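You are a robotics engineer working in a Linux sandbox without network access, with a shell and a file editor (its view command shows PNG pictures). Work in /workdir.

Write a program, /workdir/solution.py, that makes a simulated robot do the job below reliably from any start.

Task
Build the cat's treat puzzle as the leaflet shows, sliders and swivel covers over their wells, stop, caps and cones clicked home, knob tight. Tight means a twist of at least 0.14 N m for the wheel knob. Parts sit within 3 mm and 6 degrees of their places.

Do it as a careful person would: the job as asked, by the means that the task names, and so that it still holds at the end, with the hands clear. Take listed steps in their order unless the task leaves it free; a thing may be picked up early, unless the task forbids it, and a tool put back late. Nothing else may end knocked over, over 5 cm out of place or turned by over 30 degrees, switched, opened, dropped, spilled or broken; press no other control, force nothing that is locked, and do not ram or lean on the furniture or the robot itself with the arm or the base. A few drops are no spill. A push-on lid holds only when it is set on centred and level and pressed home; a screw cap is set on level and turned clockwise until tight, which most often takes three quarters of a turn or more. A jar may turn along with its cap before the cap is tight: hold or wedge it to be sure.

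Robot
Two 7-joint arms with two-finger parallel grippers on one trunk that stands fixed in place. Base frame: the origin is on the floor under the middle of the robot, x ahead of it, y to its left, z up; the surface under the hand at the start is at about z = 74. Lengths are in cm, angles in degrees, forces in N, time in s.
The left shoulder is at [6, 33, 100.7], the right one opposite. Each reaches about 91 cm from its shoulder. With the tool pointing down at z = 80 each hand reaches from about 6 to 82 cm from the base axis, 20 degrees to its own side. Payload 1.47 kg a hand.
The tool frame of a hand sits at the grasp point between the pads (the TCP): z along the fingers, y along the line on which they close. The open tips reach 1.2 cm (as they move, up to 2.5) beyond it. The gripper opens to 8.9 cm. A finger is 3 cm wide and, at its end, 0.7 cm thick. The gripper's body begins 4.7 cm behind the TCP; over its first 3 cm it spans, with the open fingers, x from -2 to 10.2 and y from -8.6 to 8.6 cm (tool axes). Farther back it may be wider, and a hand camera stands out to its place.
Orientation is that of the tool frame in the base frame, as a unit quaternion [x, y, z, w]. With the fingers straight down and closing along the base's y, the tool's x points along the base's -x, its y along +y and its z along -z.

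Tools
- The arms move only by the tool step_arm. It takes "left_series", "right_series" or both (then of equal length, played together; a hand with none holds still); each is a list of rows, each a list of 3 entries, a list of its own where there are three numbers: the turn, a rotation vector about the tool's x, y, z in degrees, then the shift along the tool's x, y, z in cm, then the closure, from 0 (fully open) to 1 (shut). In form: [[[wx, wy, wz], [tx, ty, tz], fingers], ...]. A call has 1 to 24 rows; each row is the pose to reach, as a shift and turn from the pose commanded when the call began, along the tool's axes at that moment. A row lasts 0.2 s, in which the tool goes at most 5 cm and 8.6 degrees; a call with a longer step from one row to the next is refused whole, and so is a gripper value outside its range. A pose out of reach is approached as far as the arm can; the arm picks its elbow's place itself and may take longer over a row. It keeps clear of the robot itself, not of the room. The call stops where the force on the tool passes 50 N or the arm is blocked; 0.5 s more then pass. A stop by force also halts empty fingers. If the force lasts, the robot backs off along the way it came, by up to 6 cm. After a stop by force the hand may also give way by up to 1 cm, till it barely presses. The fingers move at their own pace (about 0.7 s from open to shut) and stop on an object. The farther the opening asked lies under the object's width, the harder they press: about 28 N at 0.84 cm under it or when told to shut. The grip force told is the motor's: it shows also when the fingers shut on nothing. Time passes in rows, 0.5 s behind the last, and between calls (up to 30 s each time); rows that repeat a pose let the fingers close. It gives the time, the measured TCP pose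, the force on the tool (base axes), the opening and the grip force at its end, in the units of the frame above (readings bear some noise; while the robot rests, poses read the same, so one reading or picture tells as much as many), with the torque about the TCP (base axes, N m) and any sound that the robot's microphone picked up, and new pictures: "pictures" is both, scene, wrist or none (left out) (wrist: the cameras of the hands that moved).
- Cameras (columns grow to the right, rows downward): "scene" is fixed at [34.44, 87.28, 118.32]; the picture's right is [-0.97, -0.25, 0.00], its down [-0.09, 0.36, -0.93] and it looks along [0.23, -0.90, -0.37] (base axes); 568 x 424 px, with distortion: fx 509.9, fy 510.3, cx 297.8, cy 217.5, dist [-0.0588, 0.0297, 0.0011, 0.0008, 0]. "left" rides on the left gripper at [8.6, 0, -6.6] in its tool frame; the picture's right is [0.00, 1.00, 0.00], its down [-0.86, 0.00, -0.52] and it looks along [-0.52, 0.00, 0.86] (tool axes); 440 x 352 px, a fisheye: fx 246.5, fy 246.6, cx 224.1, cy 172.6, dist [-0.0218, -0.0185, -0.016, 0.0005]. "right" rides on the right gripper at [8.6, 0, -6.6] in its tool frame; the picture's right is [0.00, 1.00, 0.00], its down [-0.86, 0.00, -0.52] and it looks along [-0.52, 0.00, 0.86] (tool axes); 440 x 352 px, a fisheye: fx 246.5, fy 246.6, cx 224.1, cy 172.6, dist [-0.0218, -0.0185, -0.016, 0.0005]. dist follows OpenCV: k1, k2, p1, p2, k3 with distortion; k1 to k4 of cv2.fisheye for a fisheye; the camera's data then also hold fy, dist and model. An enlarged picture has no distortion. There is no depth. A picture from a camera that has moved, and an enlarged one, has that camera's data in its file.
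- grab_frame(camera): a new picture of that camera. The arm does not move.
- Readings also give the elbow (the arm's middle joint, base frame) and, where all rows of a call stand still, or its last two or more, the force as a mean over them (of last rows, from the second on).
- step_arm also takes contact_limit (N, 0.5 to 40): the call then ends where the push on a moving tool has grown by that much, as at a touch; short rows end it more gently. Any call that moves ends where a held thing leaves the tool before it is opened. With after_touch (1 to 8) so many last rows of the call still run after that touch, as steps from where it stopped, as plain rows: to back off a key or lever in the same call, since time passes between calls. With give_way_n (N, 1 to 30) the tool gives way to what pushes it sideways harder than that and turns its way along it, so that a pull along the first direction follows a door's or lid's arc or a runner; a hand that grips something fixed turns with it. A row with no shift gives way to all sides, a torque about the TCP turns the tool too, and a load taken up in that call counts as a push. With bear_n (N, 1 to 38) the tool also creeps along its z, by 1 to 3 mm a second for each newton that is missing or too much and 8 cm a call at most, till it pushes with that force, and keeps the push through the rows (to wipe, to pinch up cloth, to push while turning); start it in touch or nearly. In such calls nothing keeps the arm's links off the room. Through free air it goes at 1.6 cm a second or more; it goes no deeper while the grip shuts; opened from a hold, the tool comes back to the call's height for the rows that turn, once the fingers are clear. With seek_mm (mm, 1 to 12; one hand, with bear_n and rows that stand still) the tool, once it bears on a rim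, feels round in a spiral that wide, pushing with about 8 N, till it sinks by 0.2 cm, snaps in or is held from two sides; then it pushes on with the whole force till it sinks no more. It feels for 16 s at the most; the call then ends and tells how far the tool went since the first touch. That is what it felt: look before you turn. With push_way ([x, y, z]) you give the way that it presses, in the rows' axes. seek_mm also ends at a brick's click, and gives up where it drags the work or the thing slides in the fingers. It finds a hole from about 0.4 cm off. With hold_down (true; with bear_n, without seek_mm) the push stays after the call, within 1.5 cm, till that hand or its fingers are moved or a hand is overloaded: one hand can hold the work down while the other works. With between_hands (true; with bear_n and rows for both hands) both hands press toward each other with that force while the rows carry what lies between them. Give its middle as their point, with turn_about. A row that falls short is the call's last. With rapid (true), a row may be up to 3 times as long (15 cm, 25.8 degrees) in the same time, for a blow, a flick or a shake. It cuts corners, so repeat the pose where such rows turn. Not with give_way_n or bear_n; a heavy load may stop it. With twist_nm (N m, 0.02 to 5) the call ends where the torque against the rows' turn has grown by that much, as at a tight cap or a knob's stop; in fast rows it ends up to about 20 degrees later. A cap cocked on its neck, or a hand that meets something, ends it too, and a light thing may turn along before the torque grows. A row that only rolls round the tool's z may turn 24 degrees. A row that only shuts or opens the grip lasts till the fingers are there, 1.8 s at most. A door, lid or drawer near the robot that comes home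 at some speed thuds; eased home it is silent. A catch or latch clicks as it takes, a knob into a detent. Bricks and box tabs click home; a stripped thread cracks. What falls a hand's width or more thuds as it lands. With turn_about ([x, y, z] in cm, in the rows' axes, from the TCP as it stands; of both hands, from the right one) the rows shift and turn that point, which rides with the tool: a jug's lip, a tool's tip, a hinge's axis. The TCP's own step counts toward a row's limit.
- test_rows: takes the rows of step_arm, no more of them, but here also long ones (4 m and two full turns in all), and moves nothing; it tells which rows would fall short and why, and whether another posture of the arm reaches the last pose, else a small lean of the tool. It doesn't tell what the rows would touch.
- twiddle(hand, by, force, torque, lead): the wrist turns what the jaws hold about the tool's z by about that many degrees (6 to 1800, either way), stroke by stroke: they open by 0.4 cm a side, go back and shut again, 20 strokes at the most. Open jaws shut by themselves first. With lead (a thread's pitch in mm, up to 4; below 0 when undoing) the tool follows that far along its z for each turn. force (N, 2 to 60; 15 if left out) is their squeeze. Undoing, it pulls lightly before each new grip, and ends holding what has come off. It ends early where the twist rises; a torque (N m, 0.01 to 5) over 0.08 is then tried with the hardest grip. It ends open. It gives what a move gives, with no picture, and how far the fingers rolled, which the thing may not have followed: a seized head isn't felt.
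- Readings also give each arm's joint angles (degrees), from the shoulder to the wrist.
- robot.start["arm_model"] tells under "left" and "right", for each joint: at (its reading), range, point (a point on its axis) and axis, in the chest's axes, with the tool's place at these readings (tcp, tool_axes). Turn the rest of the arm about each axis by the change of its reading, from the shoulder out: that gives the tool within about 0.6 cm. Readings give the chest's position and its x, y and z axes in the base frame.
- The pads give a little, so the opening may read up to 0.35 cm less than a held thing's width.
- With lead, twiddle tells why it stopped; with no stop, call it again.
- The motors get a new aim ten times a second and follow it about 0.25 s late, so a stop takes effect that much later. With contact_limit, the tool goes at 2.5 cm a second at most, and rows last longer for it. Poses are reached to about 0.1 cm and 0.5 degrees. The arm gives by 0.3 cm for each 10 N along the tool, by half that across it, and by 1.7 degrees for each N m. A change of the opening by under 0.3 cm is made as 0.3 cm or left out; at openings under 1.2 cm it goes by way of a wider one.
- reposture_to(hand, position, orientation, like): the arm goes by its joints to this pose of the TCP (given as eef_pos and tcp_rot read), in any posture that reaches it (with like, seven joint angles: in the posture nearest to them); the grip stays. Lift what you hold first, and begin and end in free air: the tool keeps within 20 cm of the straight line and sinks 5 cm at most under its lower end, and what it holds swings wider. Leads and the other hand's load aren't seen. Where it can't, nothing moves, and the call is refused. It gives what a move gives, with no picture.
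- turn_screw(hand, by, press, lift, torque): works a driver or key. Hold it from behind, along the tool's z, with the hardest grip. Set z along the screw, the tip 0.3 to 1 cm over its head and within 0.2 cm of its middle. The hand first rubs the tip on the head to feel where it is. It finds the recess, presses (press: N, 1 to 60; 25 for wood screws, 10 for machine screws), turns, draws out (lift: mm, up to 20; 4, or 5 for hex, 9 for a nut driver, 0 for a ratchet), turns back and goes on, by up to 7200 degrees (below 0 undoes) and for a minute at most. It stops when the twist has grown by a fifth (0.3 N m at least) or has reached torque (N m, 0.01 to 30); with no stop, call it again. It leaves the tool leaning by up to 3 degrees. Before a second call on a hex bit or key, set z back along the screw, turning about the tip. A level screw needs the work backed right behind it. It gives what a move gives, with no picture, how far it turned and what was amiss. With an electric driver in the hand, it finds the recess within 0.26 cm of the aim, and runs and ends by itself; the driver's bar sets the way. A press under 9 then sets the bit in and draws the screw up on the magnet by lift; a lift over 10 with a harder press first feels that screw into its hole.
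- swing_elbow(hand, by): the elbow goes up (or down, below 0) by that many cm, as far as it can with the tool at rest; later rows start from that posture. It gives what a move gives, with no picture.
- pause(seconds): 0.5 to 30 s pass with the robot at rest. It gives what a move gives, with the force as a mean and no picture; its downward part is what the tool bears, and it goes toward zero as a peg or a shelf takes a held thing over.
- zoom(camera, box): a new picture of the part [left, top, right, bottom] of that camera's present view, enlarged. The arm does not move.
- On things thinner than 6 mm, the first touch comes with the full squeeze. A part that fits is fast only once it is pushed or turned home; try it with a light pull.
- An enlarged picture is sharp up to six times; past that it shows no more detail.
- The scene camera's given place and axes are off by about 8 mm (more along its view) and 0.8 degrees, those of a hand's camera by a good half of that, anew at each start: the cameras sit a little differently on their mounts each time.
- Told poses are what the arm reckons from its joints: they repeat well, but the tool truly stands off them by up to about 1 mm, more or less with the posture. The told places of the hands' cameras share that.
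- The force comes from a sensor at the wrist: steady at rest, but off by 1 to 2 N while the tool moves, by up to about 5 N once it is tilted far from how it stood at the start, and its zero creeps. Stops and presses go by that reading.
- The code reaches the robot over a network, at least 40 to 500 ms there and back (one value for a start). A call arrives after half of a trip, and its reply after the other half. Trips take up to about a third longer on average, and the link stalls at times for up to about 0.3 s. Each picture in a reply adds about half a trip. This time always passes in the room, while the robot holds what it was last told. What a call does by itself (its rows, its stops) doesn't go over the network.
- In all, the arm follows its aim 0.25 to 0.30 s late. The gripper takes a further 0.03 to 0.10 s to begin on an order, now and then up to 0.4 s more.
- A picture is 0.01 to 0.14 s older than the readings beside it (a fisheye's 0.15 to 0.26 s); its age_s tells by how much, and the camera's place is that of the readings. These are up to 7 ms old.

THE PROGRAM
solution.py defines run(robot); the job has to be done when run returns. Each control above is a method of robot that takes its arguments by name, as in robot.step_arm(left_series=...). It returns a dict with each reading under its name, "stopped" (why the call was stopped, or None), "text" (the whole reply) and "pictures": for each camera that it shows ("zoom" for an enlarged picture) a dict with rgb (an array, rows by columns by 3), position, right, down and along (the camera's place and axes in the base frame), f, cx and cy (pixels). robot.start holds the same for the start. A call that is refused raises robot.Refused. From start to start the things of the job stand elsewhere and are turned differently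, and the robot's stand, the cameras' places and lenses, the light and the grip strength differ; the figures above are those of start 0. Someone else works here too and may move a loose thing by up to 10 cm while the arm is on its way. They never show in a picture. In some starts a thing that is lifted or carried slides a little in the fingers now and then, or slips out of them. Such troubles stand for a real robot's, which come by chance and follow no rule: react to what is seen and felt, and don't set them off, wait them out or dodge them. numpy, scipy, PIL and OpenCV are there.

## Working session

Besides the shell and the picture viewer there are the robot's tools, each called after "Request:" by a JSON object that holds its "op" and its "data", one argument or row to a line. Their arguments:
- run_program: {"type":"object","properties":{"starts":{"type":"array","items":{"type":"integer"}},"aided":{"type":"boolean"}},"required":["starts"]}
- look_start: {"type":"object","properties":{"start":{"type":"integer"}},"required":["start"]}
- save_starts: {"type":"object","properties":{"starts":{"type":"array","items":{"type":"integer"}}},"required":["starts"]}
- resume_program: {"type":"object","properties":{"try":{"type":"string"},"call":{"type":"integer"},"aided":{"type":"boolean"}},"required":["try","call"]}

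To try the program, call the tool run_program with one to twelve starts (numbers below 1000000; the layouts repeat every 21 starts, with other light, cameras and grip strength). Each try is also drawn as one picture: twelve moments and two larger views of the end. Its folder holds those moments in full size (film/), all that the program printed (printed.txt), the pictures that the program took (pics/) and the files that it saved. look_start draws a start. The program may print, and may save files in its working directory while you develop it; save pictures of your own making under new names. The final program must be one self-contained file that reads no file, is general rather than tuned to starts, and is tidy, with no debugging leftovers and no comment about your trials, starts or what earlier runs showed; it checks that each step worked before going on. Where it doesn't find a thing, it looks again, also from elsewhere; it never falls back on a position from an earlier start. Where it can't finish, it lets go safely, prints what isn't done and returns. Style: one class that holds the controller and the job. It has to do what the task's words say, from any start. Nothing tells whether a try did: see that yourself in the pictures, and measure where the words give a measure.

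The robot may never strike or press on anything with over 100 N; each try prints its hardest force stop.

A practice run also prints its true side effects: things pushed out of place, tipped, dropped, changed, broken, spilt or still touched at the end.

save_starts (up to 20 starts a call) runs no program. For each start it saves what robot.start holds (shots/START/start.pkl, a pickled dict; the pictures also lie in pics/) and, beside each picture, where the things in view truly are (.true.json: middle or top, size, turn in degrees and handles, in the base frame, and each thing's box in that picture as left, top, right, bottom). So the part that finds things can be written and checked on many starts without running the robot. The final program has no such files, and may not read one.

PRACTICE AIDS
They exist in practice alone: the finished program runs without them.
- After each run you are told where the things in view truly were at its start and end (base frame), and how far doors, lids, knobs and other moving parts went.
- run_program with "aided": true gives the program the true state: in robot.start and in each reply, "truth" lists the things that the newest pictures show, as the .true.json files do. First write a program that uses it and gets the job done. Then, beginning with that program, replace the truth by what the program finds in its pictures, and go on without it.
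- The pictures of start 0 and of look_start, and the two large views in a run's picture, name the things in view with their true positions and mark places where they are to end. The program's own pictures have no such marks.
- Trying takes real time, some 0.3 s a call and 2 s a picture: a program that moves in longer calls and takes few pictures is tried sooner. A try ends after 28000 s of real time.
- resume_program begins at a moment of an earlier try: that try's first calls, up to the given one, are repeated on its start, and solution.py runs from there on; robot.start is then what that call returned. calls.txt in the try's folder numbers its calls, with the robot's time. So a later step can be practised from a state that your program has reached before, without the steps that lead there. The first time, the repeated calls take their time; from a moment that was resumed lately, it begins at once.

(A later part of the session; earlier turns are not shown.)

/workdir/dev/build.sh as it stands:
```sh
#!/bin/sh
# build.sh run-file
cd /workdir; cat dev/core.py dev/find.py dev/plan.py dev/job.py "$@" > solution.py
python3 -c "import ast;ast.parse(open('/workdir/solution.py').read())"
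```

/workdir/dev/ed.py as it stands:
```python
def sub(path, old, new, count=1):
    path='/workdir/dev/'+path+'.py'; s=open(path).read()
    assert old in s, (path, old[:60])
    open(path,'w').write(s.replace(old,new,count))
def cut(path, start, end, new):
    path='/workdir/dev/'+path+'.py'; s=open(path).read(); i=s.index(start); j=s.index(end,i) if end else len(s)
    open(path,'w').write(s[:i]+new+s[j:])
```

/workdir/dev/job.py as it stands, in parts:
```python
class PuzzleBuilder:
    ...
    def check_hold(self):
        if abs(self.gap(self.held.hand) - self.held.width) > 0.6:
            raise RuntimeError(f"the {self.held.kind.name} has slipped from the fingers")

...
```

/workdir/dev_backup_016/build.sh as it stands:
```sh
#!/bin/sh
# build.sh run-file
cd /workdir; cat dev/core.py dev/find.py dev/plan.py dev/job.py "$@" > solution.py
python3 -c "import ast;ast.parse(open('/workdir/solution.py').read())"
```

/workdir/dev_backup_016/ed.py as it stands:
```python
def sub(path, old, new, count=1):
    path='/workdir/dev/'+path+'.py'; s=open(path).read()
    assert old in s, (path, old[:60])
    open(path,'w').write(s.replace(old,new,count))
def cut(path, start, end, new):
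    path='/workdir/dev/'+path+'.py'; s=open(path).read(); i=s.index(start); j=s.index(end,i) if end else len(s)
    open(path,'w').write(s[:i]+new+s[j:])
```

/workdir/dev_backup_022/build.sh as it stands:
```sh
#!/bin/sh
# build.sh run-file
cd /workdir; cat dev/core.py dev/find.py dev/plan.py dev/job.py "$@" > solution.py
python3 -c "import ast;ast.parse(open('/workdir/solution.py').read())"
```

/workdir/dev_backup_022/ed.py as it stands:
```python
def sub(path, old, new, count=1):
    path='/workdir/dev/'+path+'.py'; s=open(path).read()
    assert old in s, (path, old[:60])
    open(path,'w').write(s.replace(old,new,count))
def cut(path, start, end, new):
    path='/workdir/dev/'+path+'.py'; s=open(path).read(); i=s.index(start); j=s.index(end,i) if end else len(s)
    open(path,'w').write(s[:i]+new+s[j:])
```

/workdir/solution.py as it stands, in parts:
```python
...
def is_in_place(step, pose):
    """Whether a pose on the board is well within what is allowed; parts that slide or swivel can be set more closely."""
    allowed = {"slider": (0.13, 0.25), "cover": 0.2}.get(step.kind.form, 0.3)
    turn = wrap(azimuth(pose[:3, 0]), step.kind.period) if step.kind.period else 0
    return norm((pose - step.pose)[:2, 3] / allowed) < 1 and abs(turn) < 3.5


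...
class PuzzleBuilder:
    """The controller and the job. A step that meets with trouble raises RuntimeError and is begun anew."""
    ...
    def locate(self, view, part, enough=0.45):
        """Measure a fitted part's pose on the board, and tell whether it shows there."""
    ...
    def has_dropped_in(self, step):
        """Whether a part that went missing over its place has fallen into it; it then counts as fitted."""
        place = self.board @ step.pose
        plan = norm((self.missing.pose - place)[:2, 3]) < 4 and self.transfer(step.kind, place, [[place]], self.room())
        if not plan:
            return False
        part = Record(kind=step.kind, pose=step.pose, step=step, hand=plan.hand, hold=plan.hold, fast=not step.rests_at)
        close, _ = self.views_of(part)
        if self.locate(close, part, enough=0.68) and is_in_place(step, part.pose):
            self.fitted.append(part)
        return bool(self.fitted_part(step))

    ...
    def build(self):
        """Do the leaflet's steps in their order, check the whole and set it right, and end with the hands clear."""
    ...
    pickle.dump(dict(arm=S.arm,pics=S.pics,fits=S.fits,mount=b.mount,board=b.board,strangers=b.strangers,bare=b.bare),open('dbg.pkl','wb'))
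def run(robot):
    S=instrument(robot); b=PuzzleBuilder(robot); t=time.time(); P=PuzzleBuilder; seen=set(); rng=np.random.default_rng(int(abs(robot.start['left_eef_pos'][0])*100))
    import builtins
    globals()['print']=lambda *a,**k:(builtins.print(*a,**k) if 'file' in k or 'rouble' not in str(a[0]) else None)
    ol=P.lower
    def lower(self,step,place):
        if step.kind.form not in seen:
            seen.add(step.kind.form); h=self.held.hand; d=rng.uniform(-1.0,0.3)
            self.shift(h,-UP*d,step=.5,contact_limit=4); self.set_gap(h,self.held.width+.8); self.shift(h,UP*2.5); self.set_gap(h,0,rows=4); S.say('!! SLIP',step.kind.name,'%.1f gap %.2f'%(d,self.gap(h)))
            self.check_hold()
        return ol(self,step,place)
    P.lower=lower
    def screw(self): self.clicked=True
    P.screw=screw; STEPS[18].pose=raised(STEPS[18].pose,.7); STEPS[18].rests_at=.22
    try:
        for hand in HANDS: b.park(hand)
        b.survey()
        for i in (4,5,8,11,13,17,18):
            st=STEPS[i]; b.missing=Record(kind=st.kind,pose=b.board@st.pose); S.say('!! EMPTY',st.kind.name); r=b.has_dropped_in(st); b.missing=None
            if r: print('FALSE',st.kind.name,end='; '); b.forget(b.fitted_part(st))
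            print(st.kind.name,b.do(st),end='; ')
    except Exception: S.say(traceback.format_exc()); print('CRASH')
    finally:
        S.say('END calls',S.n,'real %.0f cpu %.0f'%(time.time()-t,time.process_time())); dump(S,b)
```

```bash
cd /workdir; for s in 0 2 6 10 11; do echo "--$s"; grep -E '!!|>> (put|take|surv|rev|has)|REFUSED|found|END|Trace|CHECK' runs/023_start$s/log.txt | sed -E "s/RuntimeError//; s/\[[-0-9. ]+\]\[[-0-9. ]+\] (True|False)/\1/; s/#[0-9]+ ?//; s/has slipped from the fingers/slip/; s/ x[0-9]+$//; s/!! //; s/ >> has_dropped_in/?/; s/CHECK [a-z]+//" | tr '\n' ';' | sed 's/EMPTY/\nEMPTY/g; s/  */ /g' | cut -c1-330; echo; done
```

```text
--0
 >> survey ;
EMPTY stop;? ; False sh 0.50/95;SLIP stop -0.1 gap 0.00;insert ('the stop slip');? ; True sh 0.98/114; True sh 0.99/112; True sh 0.99/103;
EMPTY cover;? ; False sh 0.26/91;SLIP cover -0.8 gap 0.00;insert ('the cover slip');? ; False sh 0.37/93; found cov[33.0 4.0 78.1]0.80/15; True sh 0.96/87;
EMPTY cap;? ; False sh 0.65/38;SLIP cap -0.8 gap 0.00;insert ('the cap slip');? ; True sh 1.00/45; True sh 1.00/45; True sh 0.98/45;
EMPTY hat;? ; False sh 0.26/64;SLIP hat -0.6 gap 0.00;insert ('the hat slip');? ; True sh 1.00/62; True sh 1.00/62;
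EMPTY cone;? ; False sh 0.18/48;SLIP cone -0.8 gap 0.00;insert ('the cone slip');? ; True sh 1.00/65; True sh 1.00/65; True sh 1.00/50;
EMPTY wheel;? ; False sh 0.02/293;SLIP wheel 0.2 gap 0.00;insert ('the wheel slip');? ; True sh 0.85/308; True sh 0.83/307;
EMPTY knob;? ; False sh 0.32/48;SLIP knob -0.3 gap 0.00;insert ('the knob slip');? ; True sh 0.88/48; True sh 0.94/48; >> take_again ; True sh 0.90/48;END calls 353 real 620 cpu 73;

--2
 >> survey ;
EMPTY stop;? ; False sh 0.49/95;SLIP stop -0.5 gap 0.00;insert ('the stop slip');? ; True sh 0.87/121; True sh 0.88/122; True sh 0.87/122;
EMPTY cover;? ; False sh 0.21/116;SLIP cover -0.4 gap 0.00;insert ('the cover slip');? ; False sh 0.38/101; found cov[47.3 7.8 77.9]0.81/10; True sh 0.95/105;
EMPTY cap;? ; False sh 0.58/44;SLIP cap 0.2 gap 0.00;insert ('the cap slip');? ; True sh 1.00/45; True sh 0.98/45; True sh 0.96/45;
EMPTY hat;? ; False sh 0.24/64;SLIP hat 0.2 gap 0.00;insert ('the hat slip');? ; True sh 1.00/62; True sh 1.00/62;
EMPTY cone;? ; False sh 0.11/60;SLIP cone -0.8 gap 0.00;insert ('the cone slip');? ; True sh 0.98/65; True sh 0.98/65; True sh 1.00/50;
EMPTY wheel;? ; False sh 0.04/295;SLIP wheel -0.6 gap 0.00;insert ('the wheel slip');? ; True sh 0.77/304; True sh 0.75/305;
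EMPTY knob;? ; False sh 0.31/48;SLIP knob -1.0 gap 0.00;insert ('the knob slip');? ; True sh 0.88/48; True sh 0.90/48; >> take_again ; True sh 0.88/48;END calls 359 real 585 cpu 43;

--6
 >> survey ;
EMPTY stop;? ; False sh 0.42/137;SLIP stop 0.1 gap 0.00;insert ('the stop slip');? ; True sh 0.80/121; True sh 0.66/120; True sh 0.82/113;
EMPTY cover;? ; False sh 0.16/120;inspect ('the cover is not where it was');? ; found cov[36.5 33.9 75.2]0.94/0;SLIP cover -0.2 gap 0.00;insert ('the cover slip');? ; True sh 0.87/146; True sh 0.91/120;
EMPTY cap;? ; False sh 0.68/46;SLIP cap -0.5 gap 0.00;insert ('the cap slip');? ; True sh 1.00/46; True sh 1.00/46; True sh 1.00/46;
EMPTY hat;? ; False sh 0.22/61;SLIP hat -0.8 gap 0.00;insert ('the hat slip');? ; True sh 1.00/62; True sh 1.00/62;
EMPTY cone;? ; False sh 0.15/61;SLIP cone 0.2 gap 0.00;insert ('the cone slip');? ; True sh 0.97/65; True sh 0.98/65; True sh 1.00/51;
EMPTY wheel;? ; False sh 0.05/291;SLIP wheel -1.0 gap 0.00;insert ('the wheel slip');? ; True sh 0.80/325; True sh 0.80/308;
EMPTY knob;? ; False sh 0.39/48;SLIP knob -0.2 gap 0.00;insert ('the knob slip');? ; True sh 0.94/48; True sh 0.92/48; >> take_again ; True sh 0.83/48;END calls 322 real 561 cpu 39;

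--10
 >> survey ;
EMPTY stop;? ; False sh 0.37/113;SLIP stop 0.1 gap 0.00;insert ('the stop slip');? ; True sh 0.86/133; True sh 0.93/132;press ('the stop does not click home'); True sh 0.94/128; True sh 0.97/118;
EMPTY cover;? ; False sh 0.18/129;SLIP cover -0.4 gap 0.00;insert ('the cover slip');? ; False sh 0.54/118; found cov[77.6 16.4 78.1]0.75/18;pick ('the cover does not come free'); >> put_aside ; True sh 0.93/114;
EMPTY cap;? ; False sh 0.44/31;SLIP cap -0.4 gap 0.00;insert ('the cap slip');? ; True sh 1.00/31; True sh 1.00/31; True sh 1.00/31;
EMPTY hat;? ; False sh 0.43/61;SLIP hat -0.3 gap 0.00;insert ('the hat slip');? ; True sh 1.00/62; True sh 1.00/62;
EMPTY cone;? ; False sh 0.17/65;SLIP cone 0.2 gap 0.00;insert ('the cone slip');? ; True sh 1.00/65; True sh 0.98/65; True sh 1.00/51;
EMPTY wheel;? ; False sh 0.03/290;SLIP wheel -0.5 gap 0.00;insert ('the wheel slip');? ; True sh 0.96/274; True sh 0.96/274;
EMPTY knob;? ; False sh 0.31/32;SLIP knob -0.8 gap 0.00;insert ('the knob slip');? ; True sh 1.00/32; True sh 1.00/32; >> take_again ; True sh 0.91/32;END calls 424 real 778 cpu 45;

--11
 >> survey ;
EMPTY stop;? ; False sh 0.48/113;SLIP stop -0.8 gap 0.00;insert ('the stop slip');? ; True sh 0.90/122; True sh 0.91/121; True sh 0.90/120;
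EMPTY cover;? ; False sh 0.19/124;SLIP cover -0.5 gap 0.00;insert ('the cover slip');? ; False sh 0.38/112; found cov[74.4 8.8 78.3]0.68/21; True sh 0.82/113;
EMPTY cap;? ; False sh 0.56/45;SLIP cap -0.5 gap 0.00;insert ('the cap slip');? ; True sh 1.00/45; True sh 1.00/45; True sh 1.00/45;
EMPTY hat;? ; False sh 0.25/59;SLIP hat -1.0 gap 0.00;insert ('the hat slip');? ; True sh 1.00/62; True sh 1.00/64;
EMPTY cone;? ; False sh 0.26/49;SLIP cone 0.2 gap 0.00;insert ('the cone slip');? ; True sh 0.97/65; True sh 0.98/65; True sh 1.00/50;
EMPTY wheel;? ; False sh 0.03/294;SLIP wheel -0.1 gap 0.00;insert ('the wheel slip');? ; True sh 0.92/294; True sh 0.93/294;
EMPTY knob;? ; False sh 0.29/48;SLIP knob -0.4 gap 0.00;insert ('the knob slip');? ; True sh 0.96/48; True sh 0.98/48; >> take_again ; True sh 0.94/48;END calls 360 real 662 cpu 50;
```

```bash
cd /workdir; grep -n -B16 -A20 "does not click" runs/023_start10/log.txt | cut -c1-200
```

```text
35- CHECK #69 stop [-0.16 -0.01 0.41][-0.4 0.1 0.2] True sh 0.86/133 x1
36- board #73 [-0.03 0.02 -0.04][-0.0 -0.0 0.0] z 76.20 sh 0.78/1065 x1
37- CHECK #72 stop [-0.22 -0.02 0.35][-0.4 -0.1 0.4] True sh 0.93/132 x1
38- #77 r step contact=4 [64.22 -4.83 81.36] F [-0.1 0.3 1.4] Tz 0.02 gap 0.00 TOUCH 
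39- #78 r step  [64.17 -4.84 81.35] F [-0.4 0.5 7.4] Tz 0.00 gap 0.00  
40- #79 r step  [64.17 -4.84 81.34] F [-0.2 0.4 13.0] Tz 0.01 gap 0.00  
41- #80 r step  [64.18 -4.83 81.33] F [0.0 -0.1 18.6] Tz 0.01 gap 0.00  
42- #81 r step  [64.20 -4.78 81.28] F [-0.9 -0.8 24.2] Tz -0.01 gap 0.00  
43- #82 r step  [64.33 -4.75 81.20] F [0.9 1.4 8.4] Tz 0.00 gap 0.00  
44- #83 r step  [64.32 -4.75 81.20] F [-0.5 0.2 14.9] Tz 0.00 gap 0.00  
45- #84 r step  [64.31 -4.76 81.19] F [-2.3 -1.4 21.6] Tz 0.03 gap 0.00  
46- #85 r step  [64.29 -4.76 81.18] F [-2.4 -1.8 27.5] Tz 0.04 gap 0.00  
47- #86 r step  [64.28 -4.76 81.18] F [-1.9 -0.8 33.3] Tz 0.04 gap 0.00  
48- #87 r step  [64.27 -4.75 81.20] F [-1.1 -0.8 38.0] Tz 0.07 gap 0.00  
49- #88 r step  [64.27 -4.75 81.20] F [-2.4 -1.8 43.2] Tz 0.08 gap 0.00  
50- #89 r step  [64.26 -4.75 81.20] F [-2.1 -0.6 45.1] Tz 0.06 gap 0.00  
51:!! press #90 RuntimeError('the stop does not click home')
52- >> recover #90
53- >> look_over_board #90
54- parked right [5 47 32 75 -26 64 -51]
55- parked left [15 33 17 88 -14 41 9]
56- board #103 [0.05 0.02 0.01][-0.1 -0.0 0.2] z 76.23 sh 0.79/1078 x1
57- CHECK #102 stop [-0.17 0.07 0.07][0.0 -0.1 -0.3] True sh 0.94/128 x1
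58- #107 r step contact=4 [64.12 -4.92 81.22] F [-0.1 0.4 1.8] Tz 0.01 gap 0.00 TOUCH 
59- #108 r step  [64.14 -4.87 81.22] F [-0.6 -0.3 7.8] Tz 0.00 gap 0.00  
60- #109 r step  [64.13 -4.87 81.22] F [-1.6 0.0 13.7] Tz -0.02 gap 0.00  
61- #110 r step  [64.12 -4.88 81.21] F [-0.8 0.1 19.1] Tz -0.01 gap 0.00  
62- #111 r step  [64.10 -4.88 81.21] F [-3.0 -1.3 25.7] Tz 0.02 gap 0.00  
63- #112 r step  [64.09 -4.88 81.21] F [-3.2 -1.9 31.2] Tz 0.04 gap 0.00  
64- #113 r step  [64.07 -4.88 81.21] F [-2.7 -0.8 36.7] Tz 0.02 gap 0.00  
65- #114 r step  [64.06 -4.86 81.21] F [-2.3 -1.0 41.4] Tz 0.03 gap 0.00  
66- #115 r step  [64.05 -4.86 81.21] F [-2.9 -1.5 45.1] Tz 0.02 gap 0.00  
67- #116 r step  [64.05 -4.95 81.25] F [-2.0 -1.1 4.7] Tz -0.01 gap 0.00 stopped in row 1 (right hand): the arm was blocked; the commanded pose is now the measured one heard: snap
68- board #120 [-0.01 0.04 0.03][-0.0 0.0 -0.0] z 76.26 sh 0.80/1117 x1
69- CHECK #119 stop [0.11 0.03 0.02][0.0 -0.1 -0.3] True sh 0.97/118 x1
70-!! EMPTY cover
71- >> has_dropped_in #120
```

```bash
cd /workdir; python3 - <<'E'
exec(open('/workdir/dev/ed.py').read())
sub('job','''        if self.locate(close, part, enough=0.68) and is_in_place(step, part.pose):
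''','''        if self.locate(close, part, enough=0.68 if step.kind.colour == "grey" else 0.8) and is_in_place(step, part.pose):
''')
open('/workdir/dev/run_final.py','w').write('\n\ndef run(robot):\n    PuzzleBuilder(robot).build()\n')
E
sh dev/build.sh dev/run_final.py; wc solution.py; python3 -m pyflakes solution.py 2>&1 | head; awk '{ if (length($0)>150) c++ } END {print c, "lines >150"}' solution.py; awk '{print length($0)}' solution.py | sort -n | tail -3; grep -n -i 'start [0-9]\|trial\|debug\|earlier run\|open(' solution.py; python3 - <<'E'
import ast,re
s=open('/workdir/solution.py').read(); t=ast.parse(s)
names=[n.name for n in ast.walk(t) if isinstance(n,ast.FunctionDef)]
for n in t.body:
    if isinstance(n,ast.Assign):
        for x in ast.walk(n.targets[0]):
            if isinstance(x,ast.Name): names.append(x.id)
print([n for n in names if len(re.findall(r'\b'+n+r'\b',s))<2])
print(len(names))
E
```

```text
  1899  12585 102766 solution.py
python3.13: No module named pyflakes
5 lines >150
154
155
158
['run', '__init__']
225
```

```bash
cd /workdir; cp solution.py dev/sol_024.py; ls runs/023_start0
```

```text
calls.txt
dbg.pkl
film
film.png
log.txt
pics
printed.txt
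solution.py
```

Request:
{"op": "run_program", "data": {
  "starts": [42,44,48,52,53,43,45,46,47,54]
}}

```text
start 42: the program ran to its end; ended at 1294 s after 848 calls; force stops 0; side effects: none; picture: runs/024_start42/film.png
truly, at the start (base frame, cm): puzzle board middle [46.0, -0.3, 77.0], turned 7.0 degrees; red slider middle [44.6, 27.1, 75.3], turned 121.0 degrees; yellow slider middle [68.1, 13.8, 75.3], turned 50.0 degrees; green slider middle [59.8, 25.3, 75.3], turned 105.0 degrees; blue slider middle [71.7, 0.0, 75.3], turned -160.0 degrees; swivel cover middle [38.7, 16.6, 75.2], turned -90.0 degrees; swivel cover middle [68.9, 38.6, 75.2], turned 172.0 degrees; swivel cover middle [74.9, 19.2, 75.2], turned -4.0 degrees; treat hat middle [70.5, -32.7, 75.4], turned -1.0 degrees; treat hat middle [43.5, -20.1, 75.4], turned 62.0 degrees; treat wheel middle [49.3, -30.9, 75.3], turned -91.0 degrees; track stop middle [67.3, -13.0, 75.3], turned -87.0 degrees; pin cap middle [67.4, 30.8, 74.8], turned -109.0 degrees; pin cap middle [83.2, 28.8, 74.8], turned -100.0 degrees; pin cap middle [73.6, 31.3, 74.8], turned 25.0 degrees; paw cone middle [30.7, -29.5, 75.1], turned 46.0 degrees
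truly, at the end (base frame, cm): puzzle board middle [46.0, -0.2, 77.0], turned 7.0 degrees; red slider middle [35.4, -9.2, 77.5], turned -173.0 degrees; yellow slider middle [40.4, -8.5, 77.5], turned 7.0 degrees; green slider middle [45.6, -7.9, 77.5], turned -173.0 degrees; blue slider middle [50.7, -7.2, 77.5], turned -173.0 degrees; swivel cover middle [33.2, 4.3, 77.4], turned 7.0 degrees; swivel cover middle [42.7, 5.4, 77.4], turned 8.0 degrees; swivel cover middle [37.9, 4.9, 77.4], turned 7.0 degrees; treat hat middle [40.7, -2.2, 77.6], turned 34.0 degrees; treat hat middle [34.5, -3.0, 77.6], turned 64.0 degrees; treat wheel middle [53.0, 6.1, 77.5], turned -57.0 degrees; track stop middle [55.7, -6.6, 77.5], turned -173.0 degrees; pin cap middle [32.9, 6.6, 77.8], turned -147.0 degrees; pin cap middle [42.4, 7.8, 77.8], turned 150.0 degrees; pin cap middle [37.6, 7.2, 77.8], turned -17.0 degrees; paw cone middle [59.3, -0.4, 78.2], turned -40.0 degrees
Trouble with the yellow slider: the yellow slider sticks.
The puzzle is built.

start 44: the program ran to its end; ended at 1337 s after 829 calls; force stops 0; side effects: none; picture: runs/024_start44/film.png
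truly, at the start (base frame, cm): puzzle board middle [59.0, 0.8, 77.0], turned -5.0 degrees; red slider middle [55.7, 24.4, 75.3], turned -155.0 degrees; yellow slider middle [70.7, 20.6, 75.3], turned -27.0 degrees; green slider middle [81.3, 34.9, 75.3], turned -164.0 degrees; blue slider middle [38.6, 10.4, 75.3], turned -141.0 degrees; swivel cover middle [75.1, 48.7, 75.2], turned 9.0 degrees; swivel cover middle [63.9, 40.0, 75.2], turned 13.0 degrees; swivel cover middle [68.4, 30.2, 75.2], turned -154.0 degrees; treat hat middle [79.4, -33.8, 75.4], turned -156.0 degrees; treat hat middle [76.1, -22.2, 75.4], turned 68.0 degrees; treat wheel middle [63.7, -26.4, 75.3], turned -179.0 degrees; track stop middle [47.8, -24.6, 75.3], turned -115.0 degrees; pin cap middle [31.9, 34.1, 74.8], turned 77.0 degrees; pin cap middle [46.7, 23.6, 74.8], turned 148.0 degrees; pin cap middle [54.7, 30.8, 74.8], turned 151.0 degrees; paw cone middle [49.5, -19.0, 75.1], turned 2.0 degrees
truly, at the end (base frame, cm): puzzle board middle [59.0, 0.8, 77.0], turned -5.0 degrees; red slider middle [46.7, -5.7, 77.5], turned 175.0 degrees; yellow slider middle [51.8, -6.1, 77.5], turned -5.0 degrees; green slider middle [57.0, -6.6, 77.5], turned 176.0 degrees; blue slider middle [62.1, -6.9, 77.5], turned 176.0 degrees; swivel cover middle [52.2, 7.4, 77.4], turned -3.0 degrees; swivel cover middle [56.9, 7.1, 77.4], turned -3.0 degrees; swivel cover middle [47.2, 7.8, 77.4], turned -4.0 degrees; treat hat middle [47.1, 0.5, 77.6], turned -98.0 degrees; treat hat middle [53.4, 0.0, 77.6], turned 108.0 degrees; treat wheel middle [67.2, 5.6, 77.5], turned -166.0 degrees; track stop middle [67.2, -7.4, 77.5], turned 176.0 degrees; pin cap middle [47.5, 10.2, 77.8], turned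 -164.0 degrees; pin cap middle [57.0, 9.4, 77.8], turned 145.0 degrees; pin cap middle [52.2, 9.8, 77.8], turned 131.0 degrees; paw cone middle [59.4, -1.0, 78.2], turned -64.0 degrees
The puzzle is built.

start 48: the program ran to its end; ended at 1370 s after 810 calls; force stops 0; side effects: none; picture: runs/024_start48/film.png
truly, at the start (base frame, cm): puzzle board middle [66.0, 4.5, 77.0], turned -90.0 degrees; red slider middle [69.2, 34.2, 75.3], turned 124.0 degrees; yellow slider middle [75.0, 25.6, 75.3], turned 24.0 degrees; green slider middle [46.2, 16.1, 75.3], turned -66.0 degrees; blue slider middle [46.2, 39.8, 75.3], turned -105.0 degrees; swivel cover middle [36.9, 27.5, 75.2], turned 103.0 degrees; swivel cover middle [92.0, 30.8, 75.2], turned -119.0 degrees; swivel cover middle [37.9, 13.6, 75.2], turned -24.0 degrees; treat hat middle [45.4, 4.2, 75.4], turned -4.0 degrees; treat hat middle [50.2, -24.5, 75.4], turned 147.0 degrees; treat wheel middle [58.9, -24.9, 75.3], turned 179.0 degrees; track stop middle [36.0, -9.7, 75.3], turned 77.0 degrees; pin cap middle [64.5, 47.1, 74.8], turned -126.0 degrees; pin cap middle [67.5, 28.5, 74.8], turned 75.0 degrees; pin cap middle [73.2, 50.6, 74.8], turned 24.0 degrees; paw cone middle [70.9, -15.6, 75.1], turned 62.0 degrees
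truly, at the end (base frame, cm): puzzle board middle [65.9, 4.5, 77.0], turned -90.0 degrees; red slider middle [58.6, 16.3, 77.5], turned 90.0 degrees; yellow slider middle [58.5, 11.1, 77.5], turned -90.0 degrees; green slider middle [58.4, 6.0, 77.5], turned -91.0 degrees; blue slider middle [58.5, 0.7, 77.5], turned 90.0 degrees; swivel cover middle [72.1, 16.7, 77.4], turned -91.0 degrees; swivel cover middle [72.0, 7.1, 77.4], turned -90.0 degrees; swivel cover middle [72.1, 11.9, 77.4], turned -90.0 degrees; treat hat middle [64.7, 10.0, 77.6], turned -5.0 degrees; treat hat middle [64.8, 16.2, 77.6], turned -171.0 degrees; treat wheel middle [71.3, -3.3, 77.5], turned -124.0 degrees; track stop middle [58.4, -4.3, 77.5], turned 91.0 degrees; pin cap middle [74.4, 16.6, 77.8], turned -153.0 degrees; pin cap middle [74.4, 11.8, 77.8], turned 60.0 degrees; pin cap middle [74.4, 7.0, 77.8], turned -11.0 degrees; paw cone middle [64.1, -0.3, 78.2], turned 18.0 degrees
The puzzle is built.

start 52: the program ran to its end; ended at 1449 s after 864 calls; force stops 0; side effects: none; picture: runs/024_start52/film.png
truly, at the start (base frame, cm): puzzle board middle [71.6, 3.7, 77.0], turned -90.0 degrees; red slider middle [77.7, 35.1, 75.3], turned -25.0 degrees; yellow slider middle [51.3, 29.5, 75.3], turned 20.0 degrees; green slider middle [58.9, 27.6, 75.3], turned -100.0 degrees; blue slider middle [69.9, 50.1, 75.3], turned 48.0 degrees; swivel cover middle [53.8, 8.0, 75.2], turned 10.0 degrees; swivel cover middle [71.8, 24.7, 75.2], turned -42.0 degrees; swivel cover middle [85.7, 33.2, 75.2], turned 6.0 degrees; treat hat middle [58.5, -42.4, 75.4], turned -38.0 degrees; treat hat middle [77.1, -17.9, 75.4], turned 32.0 degrees; treat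 wheel middle [66.3, -27.8, 75.3], turned 127.0 degrees; track stop middle [46.2, 0.7, 75.3], turned -50.0 degrees; pin cap middle [63.7, 44.8, 74.8], turned 148.0 degrees; pin cap middle [80.8, 23.3, 74.8], turned 179.0 degrees; pin cap middle [47.9, 10.5, 74.8], turned -79.0 degrees; paw cone middle [88.4, -26.3, 75.1], turned -157.0 degrees
truly, at the end (base frame, cm): puzzle board middle [71.6, 3.8, 77.0], turned -90.0 degrees; red slider middle [64.0, 15.5, 77.5], turned -90.0 degrees; yellow slider middle [64.1, 10.3, 77.5], turned -90.0 degrees; green slider middle [64.1, 5.1, 77.5], turned -90.0 degrees; blue slider middle [64.1, -0.1, 77.5], turned -90.0 degrees; swivel cover middle [77.7, 11.2, 77.4], turned -90.0 degrees; swivel cover middle [77.6, 16.0, 77.4], turned -90.0 degrees; swivel cover middle [77.7, 6.4, 77.4], turned -90.0 degrees; treat hat middle [70.3, 15.7, 77.6], turned 81.0 degrees; treat hat middle [70.3, 9.4, 77.6], turned 50.0 degrees; treat wheel middle [77.0, -4.0, 77.5], turned -168.0 degrees; track stop middle [64.1, -5.1, 77.5], turned -91.0 degrees; pin cap middle [80.0, 6.4, 77.8], turned 178.0 degrees; pin cap middle [79.9, 11.2, 77.8], turned 168.0 degrees; pin cap middle [79.9, 16.0, 77.8], turned -144.0 degrees; paw cone middle [69.8, -1.0, 78.2], turned -56.0 degrees
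Trouble with the yellow slider: the yellow slider is not where it was.
The puzzle is built.

start 53: the program ran to its end; ended at 1349 s after 836 calls; force stops 0; side effects: none; picture: runs/024_start53/film.png
truly, at the start (base frame, cm): puzzle board middle [69.3, -3.6, 77.0], turned -89.0 degrees; red slider middle [64.3, 18.2, 75.3], turned 170.0 degrees; yellow slider middle [52.2, 35.3, 75.3], turned -90.0 degrees; green slider middle [79.1, 39.5, 75.3], turned -6.0 degrees; blue slider middle [75.7, 26.2, 75.3], turned 164.0 degrees; swivel cover middle [70.7, 35.1, 75.2], turned 95.0 degrees; swivel cover middle [52.7, 19.0, 75.2], turned 164.0 degrees; swivel cover middle [68.8, 49.2, 75.2], turned 154.0 degrees; treat hat middle [48.1, 8.6, 75.4], turned -171.0 degrees; treat hat middle [60.8, -34.8, 75.4], turned -46.0 degrees; treat wheel middle [76.6, -42.6, 75.3], turned -13.0 degrees; track stop middle [58.9, -41.8, 75.3], turned -177.0 degrees; pin cap middle [40.5, 23.1, 74.8], turned -96.0 degrees; pin cap middle [58.7, 22.7, 74.8], turned -117.0 degrees; pin cap middle [72.9, 16.4, 74.8], turned -62.0 degrees; paw cone middle [53.3, -8.5, 75.1], turned -158.0 degrees
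truly, at the end (base frame, cm): puzzle board middle [69.3, -3.7, 77.0], turned -89.0 degrees; red slider middle [61.6, 8.0, 77.5], turned 90.0 degrees; yellow slider middle [61.6, 2.7, 77.5], turned -90.0 degrees; green slider middle [61.7, -2.4, 77.5], turned -89.0 degrees; blue slider middle [61.9, -7.6, 77.5], turned 91.0 degrees; swivel cover middle [75.2, 3.8, 77.4], turned -88.0 degrees; swivel cover middle [75.2, -1.0, 77.4], turned -89.0 degrees; swivel cover middle [75.1, 8.6, 77.4], turned -89.0 degrees; treat hat middle [67.8, 8.1, 77.6], turned -171.0 degrees; treat hat middle [67.9, 2.0, 77.6], turned -45.0 degrees; treat wheel middle [74.9, -11.4, 77.5], turned 4.0 degrees; track stop middle [61.9, -12.6, 77.5], turned -89.0 degrees; pin cap middle [77.4, 8.7, 77.8], turned -2.0 degrees; pin cap middle [77.6, -0.9, 77.8], turned -86.0 degrees; pin cap middle [77.5, 3.9, 77.8], turned -48.0 degrees; paw cone middle [67.5, -8.5, 78.2], turned -90.0 degrees
The puzzle is built.

start 43: the program ran to its end; ended at 1459 s after 830 calls; force stops 0; side effects: none; picture: runs/024_start43/film.png
truly, at the start (base frame, cm): puzzle board middle [55.1, 5.1, 77.0], turned 7.0 degrees; red slider middle [65.0, 24.4, 75.3], turned -153.0 degrees; yellow slider middle [58.0, 29.7, 75.3], turned -74.0 degrees; green slider middle [74.2, 26.4, 75.3], turned 36.0 degrees; blue slider middle [77.7, 34.2, 75.3], turned 111.0 degrees; swivel cover middle [50.1, 45.7, 75.2], turned 36.0 degrees; swivel cover middle [37.7, 28.5, 75.2], turned -67.0 degrees; swivel cover middle [71.8, 41.8, 75.2], turned -84.0 degrees; treat hat middle [41.8, -12.1, 75.4], turned 7.0 degrees; treat hat middle [50.3, -24.1, 75.4], turned 175.0 degrees; treat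 wheel middle [82.6, -25.2, 75.3], turned -128.0 degrees; track stop middle [48.2, -39.2, 75.3], turned 150.0 degrees; pin cap middle [76.0, 12.5, 74.8], turned 67.0 degrees; pin cap middle [50.4, 29.6, 74.8], turned 81.0 degrees; pin cap middle [69.3, 32.7, 74.8], turned 138.0 degrees; paw cone middle [71.2, -16.9, 75.1], turned 47.0 degrees
truly, at the end (base frame, cm): puzzle board middle [54.9, 5.1, 77.0], turned 7.0 degrees; red slider middle [44.2, -3.9, 77.5], turned -172.0 degrees; yellow slider middle [49.4, -3.2, 77.5], turned 7.0 degrees; green slider middle [54.6, -2.5, 77.5], turned 7.0 degrees; blue slider middle [59.7, -1.9, 77.5], turned 7.0 degrees; swivel cover middle [42.1, 9.5, 77.4], turned 8.0 degrees; swivel cover middle [46.9, 10.2, 77.4], turned 8.0 degrees; swivel cover middle [51.6, 10.8, 77.4], turned 8.0 degrees; treat hat middle [43.4, 2.3, 77.6], turned 28.0 degrees; treat hat middle [49.6, 3.1, 77.6], turned -164.0 degrees; treat wheel middle [62.0, 11.4, 77.5], turned -101.0 degrees; track stop middle [64.7, -1.2, 77.5], turned -173.0 degrees; pin cap middle [46.5, 12.4, 77.8], turned 114.0 degrees; pin cap middle [51.3, 13.1, 77.8], turned 58.0 degrees; pin cap middle [41.7, 11.8, 77.8], turned 98.0 degrees; paw cone middle [64.1, 4.4, 78.2], turned -56.0 degrees
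Trouble with the cone: the cone is not where it was.
The puzzle is built.

start 45: the program ran to its end; ended at 1532 s after 887 calls; force stops 0; side effects: none; picture: runs/024_start45/film.png
truly, at the start (base frame, cm): puzzle board middle [47.8, -5.4, 77.0], turned 5.0 degrees; red slider middle [71.5, -4.9, 75.3], turned -14.0 degrees; yellow slider middle [56.1, 34.3, 75.3], turned 33.0 degrees; green slider middle [84.4, 23.8, 75.3], turned 104.0 degrees; blue slider middle [44.0, 19.6, 75.3], turned -19.0 degrees; swivel cover middle [69.6, 10.7, 75.2], turned 159.0 degrees; swivel cover middle [66.4, 37.0, 75.2], turned -160.0 degrees; swivel cover middle [61.8, 22.3, 75.2], turned -74.0 degrees; treat hat middle [87.8, -31.1, 75.4], turned 13.0 degrees; treat hat middle [58.1, -40.0, 75.4], turned 163.0 degrees; treat wheel middle [42.7, -42.7, 75.3], turned -65.0 degrees; track stop middle [72.7, -35.5, 75.3], turned -104.0 degrees; pin cap middle [70.3, 28.0, 74.8], turned -140.0 degrees; pin cap middle [62.1, 16.0, 74.8], turned -105.0 degrees; pin cap middle [69.3, 19.4, 74.8], turned 169.0 degrees; paw cone middle [71.8, -21.3, 75.1], turned -148.0 degrees
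truly, at the end (base frame, cm): puzzle board middle [47.7, -5.4, 77.0], turned 5.0 degrees; red slider middle [36.6, -14.0, 77.5], turned 5.0 degrees; yellow slider middle [41.8, -13.4, 77.5], turned 5.0 degrees; green slider middle [47.1, -13.0, 77.5], turned 4.0 degrees; blue slider middle [52.3, -12.5, 77.5], turned 6.0 degrees; swivel cover middle [44.6, 0.4, 77.4], turned 6.0 degrees; swivel cover middle [39.8, -0.1, 77.4], turned 5.0 degrees; swivel cover middle [35.0, -0.6, 77.4], turned 6.0 degrees; treat hat middle [42.2, -7.2, 77.6], turned 94.0 degrees; treat hat middle [36.2, -7.8, 77.6], turned -162.0 degrees; treat wheel middle [55.0, 0.8, 77.5], turned -13.0 degrees; track stop middle [57.2, -12.0, 77.5], turned -174.0 degrees; pin cap middle [39.5, 2.3, 77.8], turned 178.0 degrees; pin cap middle [44.3, 2.7, 77.8], turned -131.0 degrees; pin cap middle [34.8, 1.8, 77.8], turned 130.0 degrees; paw cone middle [48.5, -7.1, 78.2], turned 26.0 degrees
Trouble with the cover: the fingers did not close on the cover.
Trouble with the cover: the cover is not where it was.
Trouble with the cone: the cone has slipped from the fingers.
The puzzle is built.

start 46: the program ran to its end; ended at 1886 s after 1235 calls; force stops 0; side effects: none; picture: runs/024_start46/film.png
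truly, at the start (base frame, cm): puzzle board middle [55.6, -8.0, 77.0], turned 175.0 degrees; red slider middle [35.4, 20.7, 75.3], turned 123.0 degrees; yellow slider middle [72.4, 25.9, 75.3], turned 46.0 degrees; green slider middle [49.8, 24.5, 75.3], turned -12.0 degrees; blue slider middle [44.9, 14.6, 75.3], turned 57.0 degrees; swivel cover middle [57.8, 28.3, 75.2], turned -92.0 degrees; swivel cover middle [47.7, 38.1, 75.2], turned 66.0 degrees; swivel cover middle [68.8, 15.7, 75.2], turned -20.0 degrees; treat hat middle [34.4, -23.8, 75.4], turned 89.0 degrees; treat hat middle [80.5, -33.0, 75.4], turned 119.0 degrees; treat wheel middle [65.9, -40.1, 75.3], turned -95.0 degrees; track stop middle [31.6, -35.1, 75.3], turned 98.0 degrees; pin cap middle [38.4, 28.0, 74.8], turned 6.0 degrees; pin cap middle [74.7, 14.3, 74.8], turned 66.0 degrees; pin cap middle [60.1, 35.5, 74.8], turned 16.0 degrees; paw cone middle [80.4, -44.7, 75.1], turned -139.0 degrees
truly, at the end (base frame, cm): puzzle board middle [55.6, -7.9, 77.0], turned 175.0 degrees; red slider middle [68.1, -1.5, 77.5], turned -4.0 degrees; yellow slider middle [62.9, -1.0, 77.5], turned -5.0 degrees; green slider middle [57.8, -0.6, 77.5], turned -4.0 degrees; blue slider middle [52.5, -0.2, 77.5], turned -5.0 degrees; swivel cover middle [62.5, -14.6, 77.4], turned 175.0 degrees; swivel cover middle [57.7, -14.1, 77.4], turned 174.0 degrees; swivel cover middle [67.3, -15.0, 77.4], turned 175.0 degrees; treat hat middle [61.3, -7.0, 77.6], turned 99.0 degrees; treat hat middle [67.5, -7.7, 77.6], turned 114.0 degrees; treat wheel middle [47.4, -12.7, 77.5], turned -72.0 degrees; track stop middle [47.5, 0.3, 77.5], turned -5.0 degrees; pin cap middle [67.0, -17.4, 77.8], turned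 -42.0 degrees; pin cap middle [57.5, -16.5, 77.8], turned -15.0 degrees; pin cap middle [62.3, -17.0, 77.8], turned -90.0 degrees; paw cone middle [51.0, -5.7, 78.2], turned -69.0 degrees
Trouble with the green slider: the green slider is not where it was.
Trouble with the cover: the cover has met its pin and tipped in the fingers.
Trouble with the cover: the board is not where it was.
Trouble with the cap: the cap is not in its place.
Trouble with the cap: the cap is not in its place.
Trouble with the cap: the cap is not in its place.
Trouble with the cap: the cap is not in its place.
Trouble with the cap: the cap is not in its place.
Trouble with the cone: the left arm does not get there.
Trouble with the knob: the knob has slipped from the fingers.
The puzzle is built.

start 47: the program ran to its end; ended at 1303 s after 834 calls; force stops 0; side effects: none; picture: runs/024_start47/film.png
truly, at the start (base frame, cm): puzzle board middle [57.8, 5.4, 77.0], turned 87.0 degrees; red slider middle [61.2, 31.4, 75.3], turned 100.0 degrees; yellow slider middle [60.5, 38.5, 75.3], turned 99.0 degrees; green slider middle [87.1, 32.3, 75.3], turned -155.0 degrees; blue slider middle [73.4, 2.9, 75.3], turned -51.0 degrees; swivel cover middle [54.2, 48.5, 75.2], turned -118.0 degrees; swivel cover middle [46.0, 43.2, 75.2], turned -168.0 degrees; swivel cover middle [77.9, 40.6, 75.2], turned 68.0 degrees; treat hat middle [37.9, -1.6, 75.4], turned 55.0 degrees; treat hat middle [38.8, -12.9, 75.4], turned 86.0 degrees; treat wheel middle [76.9, -37.6, 75.3], turned 44.0 degrees; track stop middle [73.3, -15.1, 75.3], turned -71.0 degrees; pin cap middle [50.1, 33.4, 74.8], turned 67.0 degrees; pin cap middle [67.4, 30.7, 74.8], turned -147.0 degrees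; pin cap middle [51.5, 28.2, 74.8], turned 35.0 degrees; paw cone middle [66.7, -38.0, 75.1], turned 76.0 degrees
truly, at the end (base frame, cm): puzzle board middle [57.8, 5.4, 77.0], turned 87.0 degrees; red slider middle [64.8, -6.7, 77.5], turned 88.0 degrees; yellow slider middle [65.0, -1.5, 77.5], turned 88.0 degrees; green slider middle [65.2, 3.6, 77.5], turned 89.0 degrees; blue slider middle [65.5, 8.8, 77.5], turned -93.0 degrees; swivel cover middle [51.4, -1.7, 77.4], turned 87.0 degrees; swivel cover middle [51.2, -6.5, 77.4], turned 87.0 degrees; swivel cover middle [51.7, 3.1, 77.4], turned 88.0 degrees; treat hat middle [58.8, -0.3, 77.6], turned 66.0 degrees; treat hat middle [58.5, -6.4, 77.6], turned 113.0 degrees; treat wheel middle [52.8, 13.5, 77.5], turned 84.0 degrees; track stop middle [65.7, 13.9, 77.5], turned -93.0 degrees; pin cap middle [49.1, -1.6, 77.8], turned 32.0 degrees; pin cap middle [49.3, 3.2, 77.8], turned 177.0 degrees; pin cap middle [48.8, -6.4, 77.8], turned -14.0 degrees; paw cone middle [60.2, 18.5, 78.2], turned 131.0 degrees
The puzzle is built.

start 54: the program ran to its end; ended at 1477 s after 867 calls; force stops 0; side effects: none; picture: runs/024_start54/film.png
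truly, at the start (base frame, cm): puzzle board middle [64.7, -3.5, 77.0], turned -90.0 degrees; red slider middle [75.0, 32.6, 75.3], turned -78.0 degrees; yellow slider middle [52.9, 23.6, 75.3], turned 20.0 degrees; green slider middle [66.6, 39.5, 75.3], turned -61.0 degrees; blue slider middle [60.0, 26.6, 75.3], turned 69.0 degrees; swivel cover middle [37.8, 17.4, 75.2], turned 138.0 degrees; swivel cover middle [50.4, 37.8, 75.2], turned -175.0 degrees; swivel cover middle [58.4, 16.7, 75.2], turned 88.0 degrees; treat hat middle [71.6, -26.2, 75.4], turned -55.0 degrees; treat hat middle [40.9, -13.3, 75.4], turned -63.0 degrees; treat wheel middle [80.2, -45.9, 75.3], turned -137.0 degrees; track stop middle [43.9, -3.8, 75.3], turned -4.0 degrees; pin cap middle [65.1, 20.5, 74.8], turned 3.0 degrees; pin cap middle [44.9, 31.9, 74.8], turned -54.0 degrees; pin cap middle [49.4, 0.4, 74.8], turned -26.0 degrees; paw cone middle [32.3, -12.7, 75.1], turned -71.0 degrees
truly, at the end (base frame, cm): puzzle board middle [64.7, -3.5, 77.0], turned -90.0 degrees; red slider middle [57.1, 8.2, 77.5], turned -90.0 degrees; yellow slider middle [57.2, 3.0, 77.5], turned -90.0 degrees; green slider middle [57.2, -2.2, 77.5], turned -90.0 degrees; blue slider middle [57.2, -7.4, 77.5], turned 91.0 degrees; swivel cover middle [70.7, 8.7, 77.4], turned -90.0 degrees; swivel cover middle [70.7, 3.9, 77.4], turned -90.0 degrees; swivel cover middle [70.8, -0.9, 77.4], turned -90.0 degrees; treat hat middle [63.3, 8.3, 77.6], turned -25.0 degrees; treat hat middle [63.4, 2.1, 77.6], turned -64.0 degrees; treat wheel middle [70.1, -11.3, 77.5], turned -123.0 degrees; track stop middle [57.2, -12.4, 77.5], turned -90.0 degrees; pin cap middle [73.0, 3.9, 77.8], turned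 -44.0 degrees; pin cap middle [73.1, -0.9, 77.8], turned -171.0 degrees; pin cap middle [73.0, 8.7, 77.8], turned -90.0 degrees; paw cone middle [62.9, -16.7, 78.2], turned -134.0 degrees
Trouble with the red slider: the red slider sticks.
Trouble with the blue slider: the blue slider is not where it was.
The puzzle is built.
```

```bash
cd /workdir; cmp solution.py dev/sol_024.py && echo same; ls runs/024_start46 runs/024_start46/film; head -5 runs/024_start46/calls.txt | cut -c1-200; wc -l runs/024_start46/calls.txt; cat runs/024_start46/printed.txt | head -20; ls runs/024_start46/pics | wc -l; ls runs/024_start46/pics | head -6; cat dev/truth.py | head -40
```

```text
same
runs/024_start46:
calls.txt
film
film.png
pics
printed.txt
solution.py

runs/024_start46/film:
00_0s.png
01_55s.png
02_115s.png
03_183s.png
04_285s.png
05_440s.png
06_672s.png
07_832s.png
08_1031s.png
09_1271s.png
10_1566s.png
11_1886s.png
1 3.7 s reposture_to
2 7.0 s reposture_to
3 9.2 s step_arm
4 9.3 s grab_frame
5 11.6 s step_arm
1235 runs/024_start46/calls.txt
Trouble with the green slider: the green slider is not where it was.
Trouble with the cover: the cover has met its pin and tipped in the fingers.
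Trouble with the cover: the board is not where it was.
Trouble with the cap: the cap is not in its place.
Trouble with the cap: the cap is not in its place.
Trouble with the cap: the cap is not in its place.
Trouble with the cap: the cap is not in its place.
Trouble with the cap: the cap is not in its place.
Trouble with the cone: the left arm does not get there.
Trouble with the knob: the knob has slipped from the fingers.
The puzzle is built.
568
000_left.json
000_left.png
000_right.json
000_right.png
000_scene.json
000_scene.png
import json,glob,numpy as np
def truth(s):
    T={}
    for f in glob.glob(f'/workdir/shots/{s%21}/pics/*.true.json'):
        d=json.load(open(f))
        d=d if isinstance(d,list) else d.get('things',d)
        for t in d: T[(t['name'],round(t['centre'][0]),round(t['centre'][1]))]=t
    return list(T.values())
```

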